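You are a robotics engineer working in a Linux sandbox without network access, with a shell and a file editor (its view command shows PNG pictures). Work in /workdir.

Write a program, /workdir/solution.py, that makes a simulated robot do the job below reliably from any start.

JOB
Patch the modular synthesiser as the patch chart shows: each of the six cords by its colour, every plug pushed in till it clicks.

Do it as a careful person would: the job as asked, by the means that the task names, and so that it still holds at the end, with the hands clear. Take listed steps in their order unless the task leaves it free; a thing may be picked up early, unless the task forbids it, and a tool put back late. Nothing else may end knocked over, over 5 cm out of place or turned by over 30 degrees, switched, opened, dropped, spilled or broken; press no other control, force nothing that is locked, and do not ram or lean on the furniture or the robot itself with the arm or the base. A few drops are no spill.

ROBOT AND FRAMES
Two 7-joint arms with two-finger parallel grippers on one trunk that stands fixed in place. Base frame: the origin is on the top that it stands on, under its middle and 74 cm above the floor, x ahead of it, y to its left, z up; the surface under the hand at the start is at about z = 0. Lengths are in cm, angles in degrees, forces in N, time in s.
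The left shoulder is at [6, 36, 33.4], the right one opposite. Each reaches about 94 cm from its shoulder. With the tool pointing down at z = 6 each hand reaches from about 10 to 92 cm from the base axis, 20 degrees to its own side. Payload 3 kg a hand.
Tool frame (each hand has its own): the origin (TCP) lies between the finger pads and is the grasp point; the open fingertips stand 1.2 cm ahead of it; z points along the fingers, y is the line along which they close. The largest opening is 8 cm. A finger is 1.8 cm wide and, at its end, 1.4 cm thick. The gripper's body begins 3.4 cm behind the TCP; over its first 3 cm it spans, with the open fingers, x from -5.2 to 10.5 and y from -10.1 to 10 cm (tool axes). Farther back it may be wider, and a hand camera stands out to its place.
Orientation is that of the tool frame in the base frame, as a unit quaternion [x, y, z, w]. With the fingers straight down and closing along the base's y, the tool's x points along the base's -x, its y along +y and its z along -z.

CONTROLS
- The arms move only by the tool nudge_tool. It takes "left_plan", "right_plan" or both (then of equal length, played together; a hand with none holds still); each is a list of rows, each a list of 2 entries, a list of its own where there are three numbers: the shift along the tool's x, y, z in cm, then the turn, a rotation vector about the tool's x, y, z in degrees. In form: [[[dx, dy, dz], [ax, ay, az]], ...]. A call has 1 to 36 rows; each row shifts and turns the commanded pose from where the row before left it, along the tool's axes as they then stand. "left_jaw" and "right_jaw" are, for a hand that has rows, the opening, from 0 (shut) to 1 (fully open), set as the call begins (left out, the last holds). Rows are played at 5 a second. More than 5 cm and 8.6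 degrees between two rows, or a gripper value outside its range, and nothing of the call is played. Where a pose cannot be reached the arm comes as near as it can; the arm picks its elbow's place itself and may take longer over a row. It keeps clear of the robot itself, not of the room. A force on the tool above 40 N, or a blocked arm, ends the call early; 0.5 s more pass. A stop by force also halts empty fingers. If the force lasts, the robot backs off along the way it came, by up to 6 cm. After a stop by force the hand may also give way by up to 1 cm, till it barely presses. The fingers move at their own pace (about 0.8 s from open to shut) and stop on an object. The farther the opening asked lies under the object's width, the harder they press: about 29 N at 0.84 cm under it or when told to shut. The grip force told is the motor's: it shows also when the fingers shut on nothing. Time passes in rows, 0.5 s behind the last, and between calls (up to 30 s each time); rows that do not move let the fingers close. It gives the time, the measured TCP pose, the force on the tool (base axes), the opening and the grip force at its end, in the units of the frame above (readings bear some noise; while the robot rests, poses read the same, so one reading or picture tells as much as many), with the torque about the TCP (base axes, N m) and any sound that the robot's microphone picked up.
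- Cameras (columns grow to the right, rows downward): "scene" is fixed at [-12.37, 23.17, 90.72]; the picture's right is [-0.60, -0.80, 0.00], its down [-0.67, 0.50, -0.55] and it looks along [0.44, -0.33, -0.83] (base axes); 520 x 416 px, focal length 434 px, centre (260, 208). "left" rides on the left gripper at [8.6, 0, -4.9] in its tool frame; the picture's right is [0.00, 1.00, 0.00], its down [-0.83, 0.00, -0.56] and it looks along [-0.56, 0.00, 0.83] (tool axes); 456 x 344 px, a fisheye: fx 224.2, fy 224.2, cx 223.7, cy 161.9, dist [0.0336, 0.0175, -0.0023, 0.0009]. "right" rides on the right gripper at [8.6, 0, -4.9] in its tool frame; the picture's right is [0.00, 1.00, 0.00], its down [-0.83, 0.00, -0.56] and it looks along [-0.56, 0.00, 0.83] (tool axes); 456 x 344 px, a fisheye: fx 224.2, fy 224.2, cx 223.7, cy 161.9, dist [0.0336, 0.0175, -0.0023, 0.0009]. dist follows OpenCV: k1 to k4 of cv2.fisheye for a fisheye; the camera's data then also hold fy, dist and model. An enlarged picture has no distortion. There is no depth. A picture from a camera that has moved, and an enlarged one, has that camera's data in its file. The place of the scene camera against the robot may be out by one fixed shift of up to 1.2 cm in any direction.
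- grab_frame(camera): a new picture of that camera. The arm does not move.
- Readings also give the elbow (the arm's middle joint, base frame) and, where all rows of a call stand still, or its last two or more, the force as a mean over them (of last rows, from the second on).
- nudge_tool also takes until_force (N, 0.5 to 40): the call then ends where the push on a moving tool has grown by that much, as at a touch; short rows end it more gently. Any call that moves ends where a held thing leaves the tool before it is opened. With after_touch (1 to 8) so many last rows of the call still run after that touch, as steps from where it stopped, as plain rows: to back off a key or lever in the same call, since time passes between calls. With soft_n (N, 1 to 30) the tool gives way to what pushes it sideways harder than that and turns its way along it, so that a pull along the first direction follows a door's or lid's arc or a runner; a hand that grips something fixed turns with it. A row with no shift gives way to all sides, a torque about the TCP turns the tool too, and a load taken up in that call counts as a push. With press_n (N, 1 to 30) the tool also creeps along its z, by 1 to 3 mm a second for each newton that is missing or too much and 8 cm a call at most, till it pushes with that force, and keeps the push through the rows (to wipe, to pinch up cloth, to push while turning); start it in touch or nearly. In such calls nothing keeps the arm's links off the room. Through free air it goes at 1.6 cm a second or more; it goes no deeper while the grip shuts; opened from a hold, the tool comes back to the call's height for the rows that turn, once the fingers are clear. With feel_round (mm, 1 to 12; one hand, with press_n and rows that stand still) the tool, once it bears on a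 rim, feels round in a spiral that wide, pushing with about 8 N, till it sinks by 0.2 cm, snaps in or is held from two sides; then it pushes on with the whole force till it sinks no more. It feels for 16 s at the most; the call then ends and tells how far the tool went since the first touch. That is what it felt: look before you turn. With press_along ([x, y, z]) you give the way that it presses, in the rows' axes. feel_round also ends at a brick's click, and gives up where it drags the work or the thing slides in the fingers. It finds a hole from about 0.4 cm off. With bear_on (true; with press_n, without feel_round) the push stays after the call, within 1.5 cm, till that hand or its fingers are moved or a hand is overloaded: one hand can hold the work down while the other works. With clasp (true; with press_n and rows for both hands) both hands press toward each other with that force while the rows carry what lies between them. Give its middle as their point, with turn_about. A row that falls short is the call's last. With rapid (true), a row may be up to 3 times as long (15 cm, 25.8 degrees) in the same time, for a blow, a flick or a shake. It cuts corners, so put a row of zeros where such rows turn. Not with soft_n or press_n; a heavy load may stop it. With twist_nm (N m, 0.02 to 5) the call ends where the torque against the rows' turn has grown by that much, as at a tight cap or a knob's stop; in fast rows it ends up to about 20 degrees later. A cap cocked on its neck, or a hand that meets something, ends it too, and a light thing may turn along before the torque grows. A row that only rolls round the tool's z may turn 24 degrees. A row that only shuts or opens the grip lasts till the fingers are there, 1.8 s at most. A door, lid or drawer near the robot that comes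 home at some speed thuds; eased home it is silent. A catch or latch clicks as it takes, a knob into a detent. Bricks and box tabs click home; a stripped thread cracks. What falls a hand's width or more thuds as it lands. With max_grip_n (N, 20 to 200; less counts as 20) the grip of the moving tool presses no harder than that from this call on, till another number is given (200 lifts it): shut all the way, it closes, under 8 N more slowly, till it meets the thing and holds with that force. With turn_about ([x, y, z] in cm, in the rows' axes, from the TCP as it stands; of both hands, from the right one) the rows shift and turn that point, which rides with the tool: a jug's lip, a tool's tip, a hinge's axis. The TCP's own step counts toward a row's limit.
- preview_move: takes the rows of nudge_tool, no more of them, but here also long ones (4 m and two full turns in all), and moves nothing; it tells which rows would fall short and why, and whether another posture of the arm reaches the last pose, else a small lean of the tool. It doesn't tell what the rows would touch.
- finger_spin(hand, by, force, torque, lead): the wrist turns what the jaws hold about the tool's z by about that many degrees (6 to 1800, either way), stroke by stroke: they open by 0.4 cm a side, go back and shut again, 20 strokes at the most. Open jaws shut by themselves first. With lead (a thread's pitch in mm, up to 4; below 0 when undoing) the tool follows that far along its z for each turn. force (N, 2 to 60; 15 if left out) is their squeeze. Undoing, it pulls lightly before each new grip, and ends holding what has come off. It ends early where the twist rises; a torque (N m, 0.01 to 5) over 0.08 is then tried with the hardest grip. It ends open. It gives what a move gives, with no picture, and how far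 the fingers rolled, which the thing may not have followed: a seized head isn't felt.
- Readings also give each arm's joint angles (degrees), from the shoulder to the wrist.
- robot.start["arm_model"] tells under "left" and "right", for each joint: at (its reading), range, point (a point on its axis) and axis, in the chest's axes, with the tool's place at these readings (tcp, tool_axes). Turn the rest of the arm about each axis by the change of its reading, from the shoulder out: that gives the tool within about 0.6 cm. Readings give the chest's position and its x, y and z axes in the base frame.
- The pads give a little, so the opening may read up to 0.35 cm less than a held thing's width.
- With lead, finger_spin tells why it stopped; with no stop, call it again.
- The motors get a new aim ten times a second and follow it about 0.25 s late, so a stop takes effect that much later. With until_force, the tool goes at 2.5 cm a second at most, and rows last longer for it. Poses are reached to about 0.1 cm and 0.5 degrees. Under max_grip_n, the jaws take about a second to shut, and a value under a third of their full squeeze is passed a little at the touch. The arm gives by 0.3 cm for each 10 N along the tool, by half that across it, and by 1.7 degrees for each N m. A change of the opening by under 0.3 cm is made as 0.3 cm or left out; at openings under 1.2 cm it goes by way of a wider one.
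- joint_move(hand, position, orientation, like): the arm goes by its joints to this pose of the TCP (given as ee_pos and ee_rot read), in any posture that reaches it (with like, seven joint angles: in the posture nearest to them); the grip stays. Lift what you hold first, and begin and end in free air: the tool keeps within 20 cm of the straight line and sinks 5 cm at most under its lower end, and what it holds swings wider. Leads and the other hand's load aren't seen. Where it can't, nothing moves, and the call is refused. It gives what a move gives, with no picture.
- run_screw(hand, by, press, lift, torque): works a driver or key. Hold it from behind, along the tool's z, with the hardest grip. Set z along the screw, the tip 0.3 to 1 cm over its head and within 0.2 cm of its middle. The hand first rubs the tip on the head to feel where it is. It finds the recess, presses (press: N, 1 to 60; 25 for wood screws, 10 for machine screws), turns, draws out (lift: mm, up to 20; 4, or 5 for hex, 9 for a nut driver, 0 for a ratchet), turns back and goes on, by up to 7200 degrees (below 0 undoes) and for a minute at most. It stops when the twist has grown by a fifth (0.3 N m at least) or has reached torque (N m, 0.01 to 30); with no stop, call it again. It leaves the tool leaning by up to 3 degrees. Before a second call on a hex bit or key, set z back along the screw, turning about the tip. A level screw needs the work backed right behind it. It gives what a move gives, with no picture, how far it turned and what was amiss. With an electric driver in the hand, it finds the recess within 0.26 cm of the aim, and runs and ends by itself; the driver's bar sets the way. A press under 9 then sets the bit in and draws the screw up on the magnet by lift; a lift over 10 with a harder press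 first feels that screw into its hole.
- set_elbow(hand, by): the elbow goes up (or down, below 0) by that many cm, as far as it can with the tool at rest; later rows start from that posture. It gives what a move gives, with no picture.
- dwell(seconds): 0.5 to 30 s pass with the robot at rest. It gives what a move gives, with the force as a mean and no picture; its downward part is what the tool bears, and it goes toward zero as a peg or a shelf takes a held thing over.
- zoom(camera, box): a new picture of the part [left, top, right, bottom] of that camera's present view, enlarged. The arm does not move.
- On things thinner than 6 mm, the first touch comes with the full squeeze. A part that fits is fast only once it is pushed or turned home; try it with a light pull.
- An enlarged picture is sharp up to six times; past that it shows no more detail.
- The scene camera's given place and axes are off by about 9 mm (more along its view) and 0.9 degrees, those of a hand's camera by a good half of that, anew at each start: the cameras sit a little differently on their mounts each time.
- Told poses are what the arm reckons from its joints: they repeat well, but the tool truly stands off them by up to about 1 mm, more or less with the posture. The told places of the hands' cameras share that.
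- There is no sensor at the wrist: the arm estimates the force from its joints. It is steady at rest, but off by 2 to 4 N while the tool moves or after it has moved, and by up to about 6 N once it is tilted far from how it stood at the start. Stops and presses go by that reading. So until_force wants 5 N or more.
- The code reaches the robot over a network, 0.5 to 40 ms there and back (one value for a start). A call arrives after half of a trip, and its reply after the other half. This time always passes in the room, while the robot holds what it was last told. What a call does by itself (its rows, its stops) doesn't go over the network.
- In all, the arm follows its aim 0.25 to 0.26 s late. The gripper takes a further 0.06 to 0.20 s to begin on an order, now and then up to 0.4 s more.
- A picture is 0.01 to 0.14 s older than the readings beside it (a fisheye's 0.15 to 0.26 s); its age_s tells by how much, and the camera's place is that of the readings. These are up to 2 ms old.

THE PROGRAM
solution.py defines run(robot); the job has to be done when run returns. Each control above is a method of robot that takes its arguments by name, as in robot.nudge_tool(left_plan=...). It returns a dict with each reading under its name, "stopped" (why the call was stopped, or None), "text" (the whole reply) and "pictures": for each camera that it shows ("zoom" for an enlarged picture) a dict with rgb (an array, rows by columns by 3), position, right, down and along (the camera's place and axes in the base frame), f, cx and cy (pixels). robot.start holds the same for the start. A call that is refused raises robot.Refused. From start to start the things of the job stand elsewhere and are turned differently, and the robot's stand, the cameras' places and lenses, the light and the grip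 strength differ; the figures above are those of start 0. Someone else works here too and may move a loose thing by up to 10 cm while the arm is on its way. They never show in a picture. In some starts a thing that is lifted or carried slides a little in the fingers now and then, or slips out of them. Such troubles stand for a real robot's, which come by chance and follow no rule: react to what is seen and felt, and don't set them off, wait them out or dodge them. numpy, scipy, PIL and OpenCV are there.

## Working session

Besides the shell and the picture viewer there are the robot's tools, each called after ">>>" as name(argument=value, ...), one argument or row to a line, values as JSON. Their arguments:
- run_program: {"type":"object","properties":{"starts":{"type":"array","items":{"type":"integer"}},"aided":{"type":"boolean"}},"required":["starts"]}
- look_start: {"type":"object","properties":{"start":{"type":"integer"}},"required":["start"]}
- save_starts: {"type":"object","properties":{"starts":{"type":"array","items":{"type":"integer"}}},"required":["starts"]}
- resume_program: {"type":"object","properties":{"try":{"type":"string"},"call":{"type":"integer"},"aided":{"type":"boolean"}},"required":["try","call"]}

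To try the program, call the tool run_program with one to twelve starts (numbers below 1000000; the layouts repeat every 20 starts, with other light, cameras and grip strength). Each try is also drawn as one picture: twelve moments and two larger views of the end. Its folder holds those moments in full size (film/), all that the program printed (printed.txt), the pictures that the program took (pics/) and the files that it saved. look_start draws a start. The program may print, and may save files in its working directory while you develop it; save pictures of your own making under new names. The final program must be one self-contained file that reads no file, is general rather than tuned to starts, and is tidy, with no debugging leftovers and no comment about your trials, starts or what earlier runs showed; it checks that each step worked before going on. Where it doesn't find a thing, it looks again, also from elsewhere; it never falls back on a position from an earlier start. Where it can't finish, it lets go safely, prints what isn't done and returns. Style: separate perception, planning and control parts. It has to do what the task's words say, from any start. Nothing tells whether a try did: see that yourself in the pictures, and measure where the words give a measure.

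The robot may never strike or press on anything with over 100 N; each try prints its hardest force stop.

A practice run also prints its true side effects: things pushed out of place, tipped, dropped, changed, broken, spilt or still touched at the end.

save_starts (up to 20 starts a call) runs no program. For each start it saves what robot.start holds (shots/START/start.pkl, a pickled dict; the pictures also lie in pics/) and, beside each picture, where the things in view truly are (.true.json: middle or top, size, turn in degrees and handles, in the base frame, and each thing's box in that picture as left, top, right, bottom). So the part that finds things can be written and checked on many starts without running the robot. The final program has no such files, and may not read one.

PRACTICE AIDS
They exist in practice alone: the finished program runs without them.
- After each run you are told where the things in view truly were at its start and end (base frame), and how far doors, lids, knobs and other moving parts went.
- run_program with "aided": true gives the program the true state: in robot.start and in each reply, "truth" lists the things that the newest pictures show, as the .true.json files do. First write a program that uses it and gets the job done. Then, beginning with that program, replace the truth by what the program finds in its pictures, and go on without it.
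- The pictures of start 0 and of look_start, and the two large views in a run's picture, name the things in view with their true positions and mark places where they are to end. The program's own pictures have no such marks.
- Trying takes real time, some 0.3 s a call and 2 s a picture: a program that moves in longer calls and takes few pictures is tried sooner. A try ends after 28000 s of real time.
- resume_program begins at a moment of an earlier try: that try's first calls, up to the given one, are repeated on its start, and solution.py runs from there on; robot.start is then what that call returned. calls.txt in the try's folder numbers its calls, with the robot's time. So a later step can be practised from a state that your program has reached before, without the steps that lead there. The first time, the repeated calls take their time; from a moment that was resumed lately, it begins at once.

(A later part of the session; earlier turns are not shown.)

```bash
cd /workdir; cat dev/src/10_base.py dev/src/20_see.py
```

```text
"""Patch a modular synthesiser as its chart shows.

A plug lies on its side but has to go in from above, so one hand picks it up and passes it to
the other, which takes it lengthwise, measures how it sits in the fingers and pushes it home.
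Lengths are in cm, angles in degrees; poses are 4x4 matrices and may come in batches.
"""
from collections import namedtuple

import cv2
import numpy as np
from scipy import ndimage, optimize
from scipy.sparse.csgraph import dijkstra
from scipy.spatial import cKDTree
from scipy.spatial.transform import Rotation
import pickle, time, os  #DBG
np.set_printoptions(precision=2, suppress=True, linewidth=200)  #DBG
def log(*a):  #DBG
    with open('log.txt', 'a') as f: print(*a, file=f)  #DBG

# ======================================================================================
# Geometry and the shapes of the things in the job
# ======================================================================================


def shift(x=0.0, y=0.0, z=0.0):
    """Pure translations."""
    offset = np.stack(np.broadcast_arrays(x, y, z), -1)
    result = np.tile(np.eye(4), offset.shape[:-1] + (1, 1))
    result[..., :3, 3] = offset
    return result


def at(points):
    """Pure translations to the given points."""
    return shift(*np.moveaxis(np.asarray(points, float), -1, 0))


def spin(vectors):
    """Pure rotations from rotation vectors."""
    vectors = np.asarray(vectors, float)
    result = np.tile(np.eye(4), vectors.shape[:-1] + (1, 1))
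    matrices = Rotation.from_rotvec(vectors.reshape(-1, 3), degrees=True).as_matrix()
    result[..., :3, :3] = matrices.reshape(vectors.shape + (3,))
    return result


def turn(axis, angles):
    """Pure rotations about the axis 'x', 'y' or 'z'."""
    return spin(np.asarray(angles, float)[..., None] * np.eye(3)["xyz".index(axis)])


def tweak(numbers):
    """The pose made of a shift and a rotation vector."""
    return at(numbers[:3]) @ spin(numbers[3:6])


def inverse(pose):
    return np.linalg.inv(pose)


def origin(pose):
    return pose[..., :3, 3]


def carry(pose, points):
    """Points given in a pose's frame, expressed in its parent's."""
    points = np.asarray(points, float)
    moved = points @ np.swapaxes(pose[..., :3, :3], -1, -2)
    return moved + (origin(pose)[..., None, :] if pose.ndim > 2 and points.ndim > 1 else origin(pose))


def length(vectors):
    return np.linalg.norm(vectors, axis=-1)


def unit(vectors):
    return vectors / np.maximum(length(vectors), 1e-9)[..., None]


def rotation_vector(pose):
    return Rotation.from_matrix(pose[..., :3, :3]).as_rotvec(degrees=True)


def heading(vectors):
    return np.degrees(np.arctan2(vectors[..., 1], vectors[..., 0]))


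def frame(position, z_axis, x_hint):
    """Poses with the given z axis and their x axis as near to the hint as it can be."""
    position, z_axis, x_hint = np.broadcast_arrays(position, unit(np.asarray(z_axis, float)), x_hint)
    y_axis = unit(np.cross(z_axis, x_hint))
    result = at(position)
    result[..., :3, :3] = np.stack([np.cross(y_axis, z_axis), y_axis, z_axis], -1)
    return result


def grid(*axes):
    """All combinations of the given values, as one flat array per axis."""
    return [values.ravel() for values in np.meshgrid(*axes, indexing="ij")]


class Mishap(Exception):
    """A step did not do what it should."""


HANDS = ("left", "right")
OTHER = {"left": "right", "right": "left"}
UP = np.array([0.0, 0.0, 1.0])
DOWNWARD = turn("y", 180)

# Panel frame: on the panel's middle, x towards its back, y towards its first module.
PANEL_HEIGHT = 5.0
CASE_HALF = (8.3, 21.9)
MODULE_WIDTH = 6.8
MODULE_COLOURS = ((222, 220, 205), (55, 85, 130), (208, 188, 62), (62, 125, 80), (155, 50, 42), (185, 185, 183))
MODULE_MIDDLES = MODULE_WIDTH * (2.5 - np.arange(6))
KNOB_ROW, UPPER_ROW, LOWER_ROW = 2.8, -1.2, -5.0
JACK_PLACES = {
    "KEYS PITCH": (0, 1, UPPER_ROW), "KEYS GATE": (0, -1, LOWER_ROW),
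    "OSCILLATOR PITCH": (1, 1, UPPER_ROW), "OSCILLATOR SQUARE": (1, -1, UPPER_ROW),
    "OSCILLATOR TRIANGLE": (1, 0, LOWER_ROW),
    "ENVELOPE GATE": (2, 1, UPPER_ROW), "ENVELOPE INVERSE": (2, -1, UPPER_ROW), "ENVELOPE OUT": (2, 0, LOWER_ROW),
    "WOBBLE SINE": (3, -1, UPPER_ROW), "WOBBLE RAMP": (3, 1, LOWER_ROW),
    "FILTER SWEEP": (4, 1, UPPER_ROW), "FILTER OUT": (4, -1, UPPER_ROW), "FILTER INPUT": (4, 0, LOWER_ROW),
    "AMPLIFIER INPUT": (5, 1, UPPER_ROW), "AMPLIFIER OUT": (5, -1, UPPER_ROW), "AMPLIFIER LEVEL": (5, 0, LOWER_ROW),
}
JACKS = {name: np.array([row, MODULE_MIDDLES[module] + side * MODULE_WIDTH / 4, 0.0])
         for name, (module, side, row) in JACK_PLACES.items()}
JACK_POINTS = np.array(list(JACKS.values()))
HOLE_RADIUS = 0.25

# Chart frame: in the middle of its lower edge, x up the sheet, y to its left, z out of it.
CHART_HALF_WIDTH, CHART_HEIGHT, CHART_SLOPE = 21.3, 30.6, 60.0
CHART_HEADER, CHART_ROWS = 25.8, {UPPER_ROW: 21.85, LOWER_ROW: 17.65}
LEGEND_SIDE, LEGEND_TOP, LEGEND_STEP = 16.75, 11.75, 1.97
CORD_COLOURS = {"red": (205, 45, 35), "yellow": (238, 190, 45), "blue": (45, 90, 165),
                "green": (55, 145, 70), "orange": (235, 115, 35), "purple": (115, 55, 150)}

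# Plug frame: in the middle of the barrel's front face, z towards the pin's tip.
PIN_LENGTH, PIN_RADIUS = 1.4, 0.175
BARREL_LENGTH, BARREL_RADIUS = 2.7, 0.6
SLEEVE_LENGTH, SLEEVE_RADII = 1.1, (0.36, 0.26)
CORD_LENGTH, CORD_RADIUS = 33.0, 0.175
LYING = frame(np.zeros(3), (1, 0, 0), UP)
CORD_PAINTS = {"red": (166, 46, 33), "yellow": (208, 170, 46), "blue": (55, 85, 135),
               "green": (52, 102, 50), "orange": (205, 104, 36), "purple": (105, 55, 120)}
WOOD, SHADED_WOOD, GREY, WARM_GREY = (200, 165, 110), (150, 110, 58), (150, 150, 150), (160, 148, 130)


# ======================================================================================
# Perception
# ======================================================================================


def told_pose(picture):
    return frame(np.asarray(picture["position"], float), picture["along"], np.asarray(picture["right"], float))


class View:
    """A picture with its camera model."""

    def __init__(self, picture, pose=None, cast=0.0):
        self.picture, self.rgb, self.cast = picture, np.asarray(picture["rgb"]), cast
        self.pose = told_pose(picture) if pose is None else pose
        self.eye = origin(self.pose)
        self.focal = np.array([picture["f"], picture.get("fy", picture["f"])])
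        self.centre = np.array([picture["cx"], picture["cy"]]) - 0.5
        self.distortion = picture["dist"] if picture.get("model") == "fisheye" else None

    def placed(self, pose):
        """The same picture with the camera taken to stand elsewhere."""
        return View(self.picture, pose, self.cast)

    def project(self, points):
        local = (points - self.eye) @ self.pose[:3, :3]
        if self.distortion is None:
            return self.centre + self.focal * local[..., :2] / np.maximum(local[..., 2:], 1e-3)
        angle = np.arctan2(length(local[..., :2]), local[..., 2])[..., None]
        bent = angle * np.polyval(np.r_[self.distortion[::-1], 1], angle ** 2)
        return self.centre + self.focal * bent * unit(local[..., :2])

    def sample(self, image, points):
        """An image's values where points show in it; NaN outside."""
        return sample_pixels(image, self.project(points))


def sample_pixels(image, pixels):
    flat = np.clip(pixels.reshape(-1, 2), -10, 5000).astype(np.float32)
    padded = np.pad(flat, ((0, -len(flat) % 1024), (0, 0))).reshape(-1, 1024, 2)
    values = cv2.remap(np.asarray(image, np.float32), padded, None, cv2.INTER_LINEAR, borderValue=(np.nan,) * 4)
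    return values.reshape((-1,) + image.shape[2:])[:len(flat)].reshape(pixels.shape[:-1] + image.shape[2:])


def plane(pose, xs, ys):
    """A raster of points in the xy plane of a pose."""
    x, y = np.meshgrid(xs, ys, indexing="ij")
    return carry(pose, np.stack([x, y, np.zeros_like(x)], -1))


def chroma(rgb):
    """Two colour coordinates that don't change with brightness; a colour cast only shifts them."""
    red, green, blue = np.moveaxis(np.log(np.asarray(rgb, np.float32) + 12), -1, 0)
    return np.stack([(red - green) / 2 ** 0.5, (red + green - 2 * blue) / 6 ** 0.5], -1)


def likeness(views, points, colours):
    """For each row of points, the best correlation of a view's colours there with the given ones."""
    wanted = chroma(colours) - chroma(colours).mean(0)
    scores = []
    for view, image in views:
        seen = view.sample(image, points)
        known = np.isfinite(seen)
        seen = np.nan_to_num(seen)
        seen = (seen - seen.sum(-2, keepdims=True) / np.maximum(known.sum(-2, keepdims=True), 1)) * known
        spread = np.sqrt(((seen ** 2).sum((-1, -2)) + 0.01 * len(wanted)) * (wanted ** 2).sum())
        scores.append((seen * wanted).sum((-1, -2)) / spread)
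    return np.max(scores, 0)


def find_pattern(views, points, colours, stand, xs, ys):
    """Where a flat colour pattern stands on the table, and how well it fits; `stand` lifts and tilts it."""
    images = [(view, chroma(cv2.GaussianBlur(view.rgb, (0, 0), 0.8))) for view in views]
    places = np.stack(grid(xs, ys, np.arange(-32, 33, 4.0)), 1)
    for size in (1.0, 0.4, 0.15, 0):
        poses = shift(places[:, 0], places[:, 1]) @ turn("z", places[:, 2]) @ stand
        scores = np.concatenate([likeness(images, carry(part, points), colours)
                                 for part in np.array_split(poses, len(poses) // 4000 + 1)])
        places = places[scores.argmax()] + size * np.stack(grid(*[np.linspace(-1.5, 1.5, 7)] * 3), 1) * [1, 1, 2]
    return poses[scores.argmax()], scores.max()


def find_panel(views):
    """The panel's rough pose from the colours of its modules."""
    module, side, x = grid(np.arange(6), (-2.6, 2.6), (-6.9, -3.0, 3.0, 6.9))
    points = np.stack([x, MODULE_MIDDLES[module] + side, 0 * x], 1)
    colours = np.array(MODULE_COLOURS)[module]
    rim_x, rim_module = grid((-11.5, 11.5), np.arange(1, 5))
    rim = np.stack([rim_x, MODULE_MIDDLES[rim_module], np.full(len(rim_x), -PANEL_HEIGHT)], 1)
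    pose, score = find_pattern(views, np.r_[points, rim], np.r_[colours, [(200, 170, 120)] * len(rim)],
                               shift(z=PANEL_HEIGHT), np.arange(15, 55, 1.5), np.arange(-45, 45, 1.5))
    log('panel', origin(pose), heading(pose[:3, 0]), score)  #DBG
    return pose if score > 0.75 else None


def chart_patches():
    """Points on the chart's module headers, its legend and the bare paper, with their colours."""
    points, colours = [], []
    for middle, colour in zip(MODULE_MIDDLES[1:5], MODULE_COLOURS[1:5]):
        points += [(CHART_HEADER + up, middle + side, 0) for side in (-2.9, 0, 2.9) for up in (-0.6, 0.6)]
        colours += [colour] * 6
    for row, colour in enumerate(CORD_COLOURS.values()):
        points += [(LEGEND_TOP - row * LEGEND_STEP + up, LEGEND_SIDE + side, 0) for side in (-2.8, 2.8) for up in (-0.4, 0.4)]
        colours += [colour] * 4
    bare = [(x, y, 0) for x in (2, 7, 12, 28) for y in (-18, -9, 0, 10)]
    return np.array(points + bare, float), np.array(colours + [(220, 220, 220)] * len(bare))


def find_chart(views):
    """The chart's rough pose."""
    pose, score = find_pattern(views, *chart_patches(), turn("y", -CHART_SLOPE),
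                               np.arange(36, 72, 1.0), np.arange(-50, 50, 1.5))
    log('chart', origin(pose), heading(pose[:3, 0]), score)  #DBG
    return pose if score > 0.6 else None


def disc(radius, cell):
    """A smoothing kernel in the shape of a disc."""
    span = np.arange(-int(radius / cell) - 1, int(radius / cell) + 2) * cell
    kernel = np.clip((radius - np.hypot(*np.meshgrid(span, span))) / cell + 0.5, 0, 1)
    return (kernel / kernel.sum()).astype(np.float32)


def peak(image):
    """The place of an image's highest value, finer than a pixel; None if it lies on the border."""
    row, column = np.unravel_index(np.argmax(image), image.shape)
    if not (0 < row < image.shape[0] - 1 and 0 < column < image.shape[1] - 1):
        return None
    lines = np.array([image[row - 1:row + 2, column], image[row, column - 1:column + 2]])
    return np.array([row, column]) + (lines[:, 0] - lines[:, 2]) / (2 * lines @ [1, -2, 1] - 1e-9)


def hole_map(view, points, cell):
    """How much each point of a raster looks like the dark mouth of a jack."""
    light = np.log(view.sample(view.rgb.max(2), points) + 15)
    unseen = ndimage.maximum_filter(np.isnan(light), int(0.9 / cell))
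    light = np.nan_to_num(light, nan=4.0)
    mouth = cv2.filter2D(light, -1, disc(0.9 * HOLE_RADIUS, cell))
    reach = 1.7 * HOLE_RADIUS / cell
    blurred = cv2.GaussianBlur(light, (0, 0), 0.08 / cell)
    ring = [ndimage.shift(blurred, reach * np.array([np.cos(a), np.sin(a)]), order=0, mode="nearest")
            for a in np.arange(12) * np.pi / 6]
    return np.where(unseen, 0, np.min(ring, 0) - mouth), np.where(unseen, -9, -mouth)


def align_jacks(view, panel):
    """Where on the panel's plane the jacks seem to lie in a view whose camera is only roughly known."""
    cell, xs, ys = 0.08, np.arange(-12, 6, 0.08), np.arange(-26, 26, 0.08)
    holes = ndimage.maximum_filter(hole_map(view, plane(panel, xs, ys), cell)[0].clip(0, 0.5), 7)
    holes = cv2.GaussianBlur(holes, (0, 0), 1.5)
    x, y, yaw, scale = grid(np.arange(-3, 3.1, 0.25), np.arange(-3, 3.1, 0.25), np.arange(-4, 4.1, 1), (0.96, 0.98, 1, 1.02, 1.04))
    points = carry(shift(x, y) @ turn("z", yaw), JACK_POINTS) * scale[:, None, None]
    scores = np.nan_to_num(sample_pixels(holes, (points[..., 1::-1] - [ys[0], xs[0]]) / cell)).sum(1)
    return points[scores.argmax()]


def find_holes(view, panel, guesses, reach):
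    """The pixel of the jack mouth near each guess (panel frame), or NaN where none shows."""
    cell = 0.025
    span = np.arange(-reach - 0.6, reach + 0.6, cell)
    inner = np.abs(span) <= reach
    pixels = np.full((len(guesses), 2), np.nan)
    for k, guess in enumerate(guesses):
        holes, darkness = hole_map(view, plane(panel @ at(guess), span, span), cell)
        holes, darkness = holes[inner][:, inner], darkness[inner][:, inner]
        if holes.max() > 0.2:
            place = peak(np.where(ndimage.maximum_filter(holes, 7) == holes.max(), darkness, -9))
            if place is not None:
                pixels[k] = view.project(carry(panel @ at(guess), np.r_[span[inner][0] + place * cell, 0]))
    return pixels


def hole_misses(view, panel, pixels):
    """How far, in cm across the line of sight, the jacks stand from the pixels where they were found."""
    points = carry(panel, JACK_POINTS)
    misses = (view.project(points) - pixels) / view.focal * length(points - view.eye)[:, None]
    return misses[np.isfinite(misses[:, 0])]


def refine_panel(view, panel, jack, taken):
    """The panel's pose, shifted to fit the open jacks round the given one; also whether that one shows."""
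    wanted = np.array([name not in taken and length(JACKS[name] - JACKS[jack]) < 8 for name in JACKS])
    pixels = np.full((len(JACKS), 2), np.nan)
    pixels[wanted] = find_holes(view, panel, JACK_POINTS[wanted], 0.35)

    def misses(numbers):
        return np.r_[hole_misses(view, panel @ at(numbers), pixels).ravel() / 0.015, numbers / 0.3]

    numbers = optimize.least_squares(misses, np.zeros(3), loss="soft_l1", x_scale=0.1).x
    agree = length(hole_misses(view, panel @ at(numbers), pixels)) < 0.05
    names = [name for name, pixel in zip(JACKS, pixels) if np.isfinite(pixel[0])]
    log('   holes', numbers.round(3).tolist(), dict(zip(names, (10 * length(hole_misses(view, panel @ at(numbers), pixels))).round(2).tolist())))  #DBG
    return panel @ at(numbers), jack in np.array(names)[agree]


def calibrate(views, panel):
    """From views of the jacks by one hand: the camera's correction and the panel's pose; None if they disagree."""
    guesses, reach, numbers = [align_jacks(view, panel) for view in views], 0.5, np.zeros(9)

    def unpack(numbers):
        correction = tweak(numbers)
        return [view.placed(view.pose @ correction) for view in views], panel @ shift(*numbers[6:8]) @ turn("z", numbers[8])

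    def misses(numbers, found):
        placed, pose = unpack(numbers)
        return np.concatenate([hole_misses(view, pose, pixels).ravel() for view, pixels in zip(placed, found)])

    for scale in (0.1, 0.02):
        placed, pose = unpack(numbers)
        found = [find_holes(view, pose, guess, reach) for view, guess in zip(placed, guesses)]
        numbers = optimize.least_squares(lambda n: np.r_[misses(n, found), n[:6] * 0.01], numbers,
                                         loss="cauchy", f_scale=scale, x_scale=0.1).x
        guesses, reach = [JACK_POINTS] * len(views), 0.25
    rest = length(misses(numbers, found).reshape(-1, 2))
    log('calibrate', numbers.round(3).tolist(), len(rest), np.percentile(rest, [50, 90]) * 10, origin(unpack(numbers)[1]))  #DBG
    return (tweak(numbers), unpack(numbers)[1]) if (rest < 0.08).sum() >= 5 * len(views) else None


def refine_chart(view, chart):
    """The chart's pose that best lays its colour patches on a close view."""
    points, colours = chart_patches()
    for blur in (5, 2):
        image = [(view, chroma(cv2.GaussianBlur(view.rgb, (0, 0), blur)))]

        def misfit(numbers):
            slid = numbers * [1, 1, 1, 2, 2, 2]
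            return 1e-3 * numbers[3:5] @ numbers[3:5] - likeness(image, carry(chart @ tweak(slid), points), colours)

        start = np.r_[np.zeros((1, 6)), np.eye(6) * blur / 4]
        fit = optimize.minimize(misfit, np.zeros(6), method="Nelder-Mead", options=dict(initial_simplex=start, xatol=0.02))
        chart = chart @ tweak(fit.x * [1, 1, 1, 2, 2, 2])
    return chart, -fit.fun


def read_chart(view, chart):
    """The two jacks that the chart's diagram marks in each colour; None if it can't be read."""
    cell = 0.08
    span = np.arange(-0.96, 1, cell)
    legend = [np.nanmedian(chroma(view.sample(view.rgb, plane(
        chart @ shift(LEGEND_TOP - row * LEGEND_STEP, LEGEND_SIDE), (-0.3, 0, 0.3), (-2.9, -2.7, 2.7, 2.9)))), (0, 1))
        for row in range(len(CORD_COLOURS))]
    paper = np.nanmedian(chroma(view.sample(view.rgb, plane(chart, (14, 19, 23), np.arange(-19, 19)))), (0, 1))
    legend = np.array(legend) - paper
    patch = {colour: [] for colour in CORD_COLOURS}
    for name, (row, side, _) in JACKS.items():
        tint = chroma(view.sample(view.rgb, plane(chart @ shift(CHART_ROWS[row], side), span, span))) - paper
        shares = tint @ legend.T / (legend ** 2).sum(1)
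        kinds = np.where(shares.max(2) > 0.4, (unit(tint) @ unit(legend).T).argmax(2), -1)
        cover = [cv2.filter2D((kinds == k).astype(np.float32), -1, disc(0.4, cell))[5:-5, 5:-5].max() for k in range(len(legend))]
        if max(cover) > 0.75:
            patch[list(CORD_COLOURS)[np.argmax(cover)]].append(name)
        log('  dot', name, np.array(cover)) if 0.5 < max(cover) < 0.9 else 0  #DBG
    return patch if all(len(names) == 2 for names in patch.values()) else None


def colour_cast(view, points):
    """How the camera tints things, judged by the wood at the given points of the table."""
    seen = chroma(view.sample(view.rgb, points)).reshape(-1, 2) - chroma(WOOD)
    seen = seen[length(seen) < 0.3]
    return np.median(seen, 0) if len(seen) > 50 else np.zeros(2)


def tint(view, colour):
    """For each pixel, how surely it has a cord's colour, from 0 to 1."""
    rgb = cv2.GaussianBlur(view.rgb, (0, 0), 0.8)
    seen = chroma(rgb) - view.cast
    others = [paint for name, paint in CORD_PAINTS.items() if name != colour] + [WOOD, SHADED_WOOD, GREY, WARM_GREY]
    rival = np.min([length(seen - chroma(paint)) for paint in others], 0)
    return np.clip(0.5 + 4 * (rival - length(seen - chroma(CORD_PAINTS[colour]))), 0, 1) * (rgb.max(2) > 22)


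def plug_template():
    """Points round a lying plug (plug frame) and how much each should have the plug's colour."""
    parts = [(np.linspace(-2.6, -0.2, 7), (-0.42, 0, 0.42), 1.0), ((-3.1, -3.5, -3.9, -4.4), (0,), 0.3),
             (np.linspace(-2.6, -0.2, 5), (-0.95, 0.95), -0.5), ((0.35, 0.7, 1.1), (-0.4, 0, 0.4), -0.6),
             ((-3.3, -3.8), (-0.62, 0.62), -0.2)]
    points, weights = [], []
    for zs, ys, weight in parts:
        z, y = grid(zs, ys)
        points.append(np.stack([0 * z, y, z], 1))
        weights.append(np.full(len(z), weight / len(z)))
    return np.concatenate(points), np.concatenate(weights)


def find_plugs(view, image, points):
    """Poses of up to two plugs lying at raster points, best first; `image` is the view's tint for their colour."""
    ring = 0.35 * np.array([(0, 0, 0), (1, 0, 0), (-1, 0, 0), (0, 1, 0), (0, -1, 0)])
    points = points[view.sample(image, points[:, None] + ring).mean(1) > 0.65]
    points = points[::len(points) // 1500 + 1]
    if not len(points):
        return []
    template, weights = plug_template()
    lying = turn("z", np.arange(0, 360, 7.5)) @ LYING @ shift(z=BARREL_LENGTH / 2)
    scores = np.nan_to_num(view.sample(image, points[:, None, None] + carry(lying, template))) @ weights
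    plugs = []
    while scores.max() > 0.8 and len(plugs) < 2:
        place, way = np.unravel_index(scores.argmax(), scores.shape)
        plugs.append(at(points[place]) @ lying[way])
        log('   plug', origin(plugs[-1]), heading(plugs[-1][:3, 2]).round(), scores.max().round(2))  #DBG
        local = carry(inverse(plugs[-1]), points)
        scores[(abs(local[:, 1]) < 1.0) & (abs(local[:, 2] + 2) < 3.2)] = 0
    return plugs


def find_cord(view, image, points):
    """Poses along a thin cord lying at raster points, each with its z axis along the cord."""
    points = points[view.sample(image, points) > 0.55]
    if len(points) < 30:
        return np.zeros((0, 4, 4))
    tree, poses = cKDTree(points), []
    for point in points[np.unique(np.floor(points[:, :2] / 1.5), axis=0, return_index=True)[1]]:
        near = points[tree.query_ball_point(point, 1.6)]
        spreads, axes = np.linalg.eigh(np.cov(near[:, :2].T)) if len(near) > 8 else (np.zeros(2), None)
        if spreads[1] > 0.55 and spreads[0] < 0.06:
            poses.append(frame(near.mean(0), np.r_[axes[:, 1], 0], UP))
    return np.array(poses).reshape(-1, 4, 4)


def cord_under_fingers(view, tool):
    """Whether a cord shows where the open fingers are to come down."""
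    x, y, side = grid(np.linspace(-0.9, 0.9, 7), np.linspace(1.0, 2.5, 8), (-1, 1))
    points = carry(tool, np.stack([x, side * y, 0 * x + 1.1], 1))
    return any((view.sample(tint(view, colour), points) > 0.6).mean() > 0.04 for colour in CORD_COLOURS)


def plug_outline(plug, eye):
    """Points on the outline of a plug's barrel and sleeve as seen from an eye, and the outward direction at each."""
    x, y, z = carry(inverse(plug), eye)
    facing, half = np.arctan2(y, x), np.arccos(min(BARREL_RADIUS / np.hypot(x, y), 1))
    hidden = max(z + BARREL_LENGTH, 0) / np.hypot(x, y) * BARREL_RADIUS
    depths = np.r_[np.linspace(0.1, BARREL_LENGTH - 0.12, 16), BARREL_LENGTH + np.linspace(0.15, SLEEVE_LENGTH - 0.1, 6)]
    depths = depths[(depths < BARREL_LENGTH) | (depths > BARREL_LENGTH + max(hidden, 0.5 * abs(z) / np.hypot(x, y)))]
    angle, depth = grid(facing + half * np.array([-1, 1]), depths)
    along = np.tile(UP, (len(angle), 1))
    for end, face_shows in ((0.0, z > 0), (BARREL_LENGTH, z < -BARREL_LENGTH)):
        arc = np.linspace(-1.25, 1.25, 14) if end == 0 else np.r_[np.linspace(-1.3, -0.7, 6), np.linspace(0.7, 1.3, 6)]
        rim = facing + np.pi * face_shows + arc
        angle, depth = np.r_[angle, rim], np.r_[depth, np.full(len(rim), end)]
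        along = np.r_[along, np.stack([-np.sin(rim), np.cos(rim), 0 * rim], 1)]
    radius = np.where(depth > BARREL_LENGTH, np.interp(depth - BARREL_LENGTH, (0, SLEEVE_LENGTH), SLEEVE_RADII), BARREL_RADIUS)
    points = np.stack([radius * np.cos(angle), radius * np.sin(angle), -depth], 1)
    outward = unit(np.cross(along, points - (x, y, z)))
    return points, outward * np.sign((outward * (points + UP * BARREL_LENGTH / 2)).sum(1))[:, None]


def behind_fingers(points, eye, opening):
    """Whether the fingers touch or hide points, all in the tool frame."""
    ray = points[:, None] + unit(eye - points)[:, None] * np.linspace(0, 4, 21)[:, None]
    return ((abs(ray[..., 0]) < 1.05) & (ray[..., 2] < 1.3) & (abs(ray[..., 1]) > opening / 2 - 0.06)).any(1)


def visible_outline(view, plug, opening):
    points, outward = plug_outline(plug, view.eye)
    keep = slice(None) if opening is None else ~behind_fingers(carry(plug, points), view.eye, opening)
    return points[keep], outward[keep]


def match_outline(views, images, plug, spread, opening):
    """The change of a plug's pose, by random search, that best puts its colour inside its outline and not outside."""
    rng, numbers = np.random.default_rng(0), np.zeros(5)
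    for reach, band in ((1.3, 0.28), (0.6, 0.2), (0.3, 0.12)):
        tries = numbers + reach * spread * rng.normal(size=(1200, 5))
        poses = plug @ at(tries[:, :3]) @ spin(np.c_[tries[:, 3:], np.zeros(len(tries))])
        scores = -0.4 * ((tries / spread) ** 2).sum(1)
        for view, image in zip(views, images):
            points, outward = visible_outline(view, plug @ tweak(np.r_[numbers, 0]), opening)
            soft = cv2.GaussianBlur(image, (0, 0), 0.4 * band * view.focal[0] / length(origin(plug) - view.eye))
            inside, outside = (view.sample(soft, carry(poses, points + side * band * outward)) for side in (-0.8, 1))
            scores += np.nan_to_num(inside - outside).sum(1)
        numbers = tries[np.argsort(-scores)[:12]].mean(0)
    return numbers


def trace_outline(view, image, plug, reach, opening):
    """Outline points (plug frame), the pixels of the edges found near them, those edges' normals and weights."""
    points, outward = visible_outline(view, plug, opening)
    pixels = view.project(carry(plug, points))
    normals = unit(view.project(carry(plug, points + 0.01 * outward)) - pixels)
    scale = view.focal[0] / length(origin(plug) - view.eye)
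    band = max(6, int(0.3 * scale))
    steps = np.arange(-int(2 * reach * scale) - band - 4, int(2 * reach * scale) + band + 5) / 2
    lines = pixels[:, None] + normals[:, None] * steps[:, None]
    rgb = np.sqrt(sample_pixels(cv2.GaussianBlur(view.rgb.astype(np.float32), (0, 0), 1.0), lines))
    slope = np.nan_to_num(length(np.gradient(rgb, axis=1))) * 2
    share = ndimage.uniform_filter1d(np.nan_to_num(sample_pixels(image, lines)), band, axis=1)
    inside, outside = np.roll(share, band // 2 + 2, 1), np.roll(share, -band // 2 - 2, 1)
    crest = slope >= ndimage.maximum_filter1d(slope, 5, axis=1)
    merit = crest * np.sqrt(slope) * (0.15 + inside) * (1.15 - outside) * (1 - 0.4 * (steps / steps[-1]) ** 2)
    best = merit[:, band:-band].argmax(1) + band
    rows = np.arange(len(points))
    around = best[:, None] + np.arange(-3, 4)
    mass = np.maximum(slope[rows[:, None], around] - 0.6 * slope[rows, best][:, None], 0) + 1e-9
    found = pixels + normals * ((mass * steps[around]).sum(1) / mass.sum(1))[:, None]
    return points, found, normals / scale, np.clip(merit[rows, best] / 0.4, 0, 1) ** 2


def fit_plug(views, colour, plug, spread, opening=None, foreign=()):
    """The plug's pose that best explains its outline, and the share of the outline that agrees.

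    `spread` tells how far each of the five numbers of the pose may be off. With an `opening` all is in the frame of
    the tool that holds the plug. The views numbered in `foreign` share an unknown small shift of their camera.
    """
    images = [tint(view, colour).astype(np.float32) for view in views]
    numbers = np.r_[match_outline(views, images, plug, np.array(spread), opening), 0, 0, 0]
    log('   rough', numbers[:5])  #DBG
    spread = np.r_[spread, 0.1, 0.1, 0.1]

    def unpack(numbers):
        placed = [view.placed(view.pose @ at(numbers[5:])) if k in foreign else view for k, view in enumerate(views)]
        return placed, plug @ tweak(np.r_[numbers[:5], 0])

    def misses(numbers, traces):
        placed, pose = unpack(numbers)
        return np.concatenate([((view.project(carry(pose, points)) - found) * normals).sum(1)
                               for view, (points, found, normals, _) in zip(placed, traces)])

    for reach in np.geomspace(0.22, 0.08, 4):
        placed, pose = unpack(numbers)
        traces = [trace_outline(view, image, pose, reach, opening) for view, image in zip(placed, images)]
        weights = np.concatenate([trace[3] for trace in traces])
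        for _ in range(4):
            now = misses(numbers, traces)
            slopes = np.stack([misses(numbers + 1e-3 * step, traces) - now for step in np.eye(8)], 1) / 1e-3
            trust = weights / (1 + (now / (0.45 * reach)) ** 2) ** 2 / (0.4 * reach) ** 2
            normal = slopes.T @ (slopes * trust[:, None]) + np.diag(spread ** -2.0)
            numbers = numbers - np.linalg.solve(normal, slopes.T @ (trust * now) + numbers / spread ** 2)
    good = (abs(misses(numbers, traces)) < 0.055) & (weights > 0.3)
    fit_plug.last = (unpack(numbers), traces, good)  #DBG
    log('   fit', numbers, 'good', good.mean().round(2), len(good), 'sd', np.sqrt(np.diag(np.linalg.inv(normal)))[:5])  #DBG
    return unpack(numbers)[1], good.mean() if len(good) else 0.0
```

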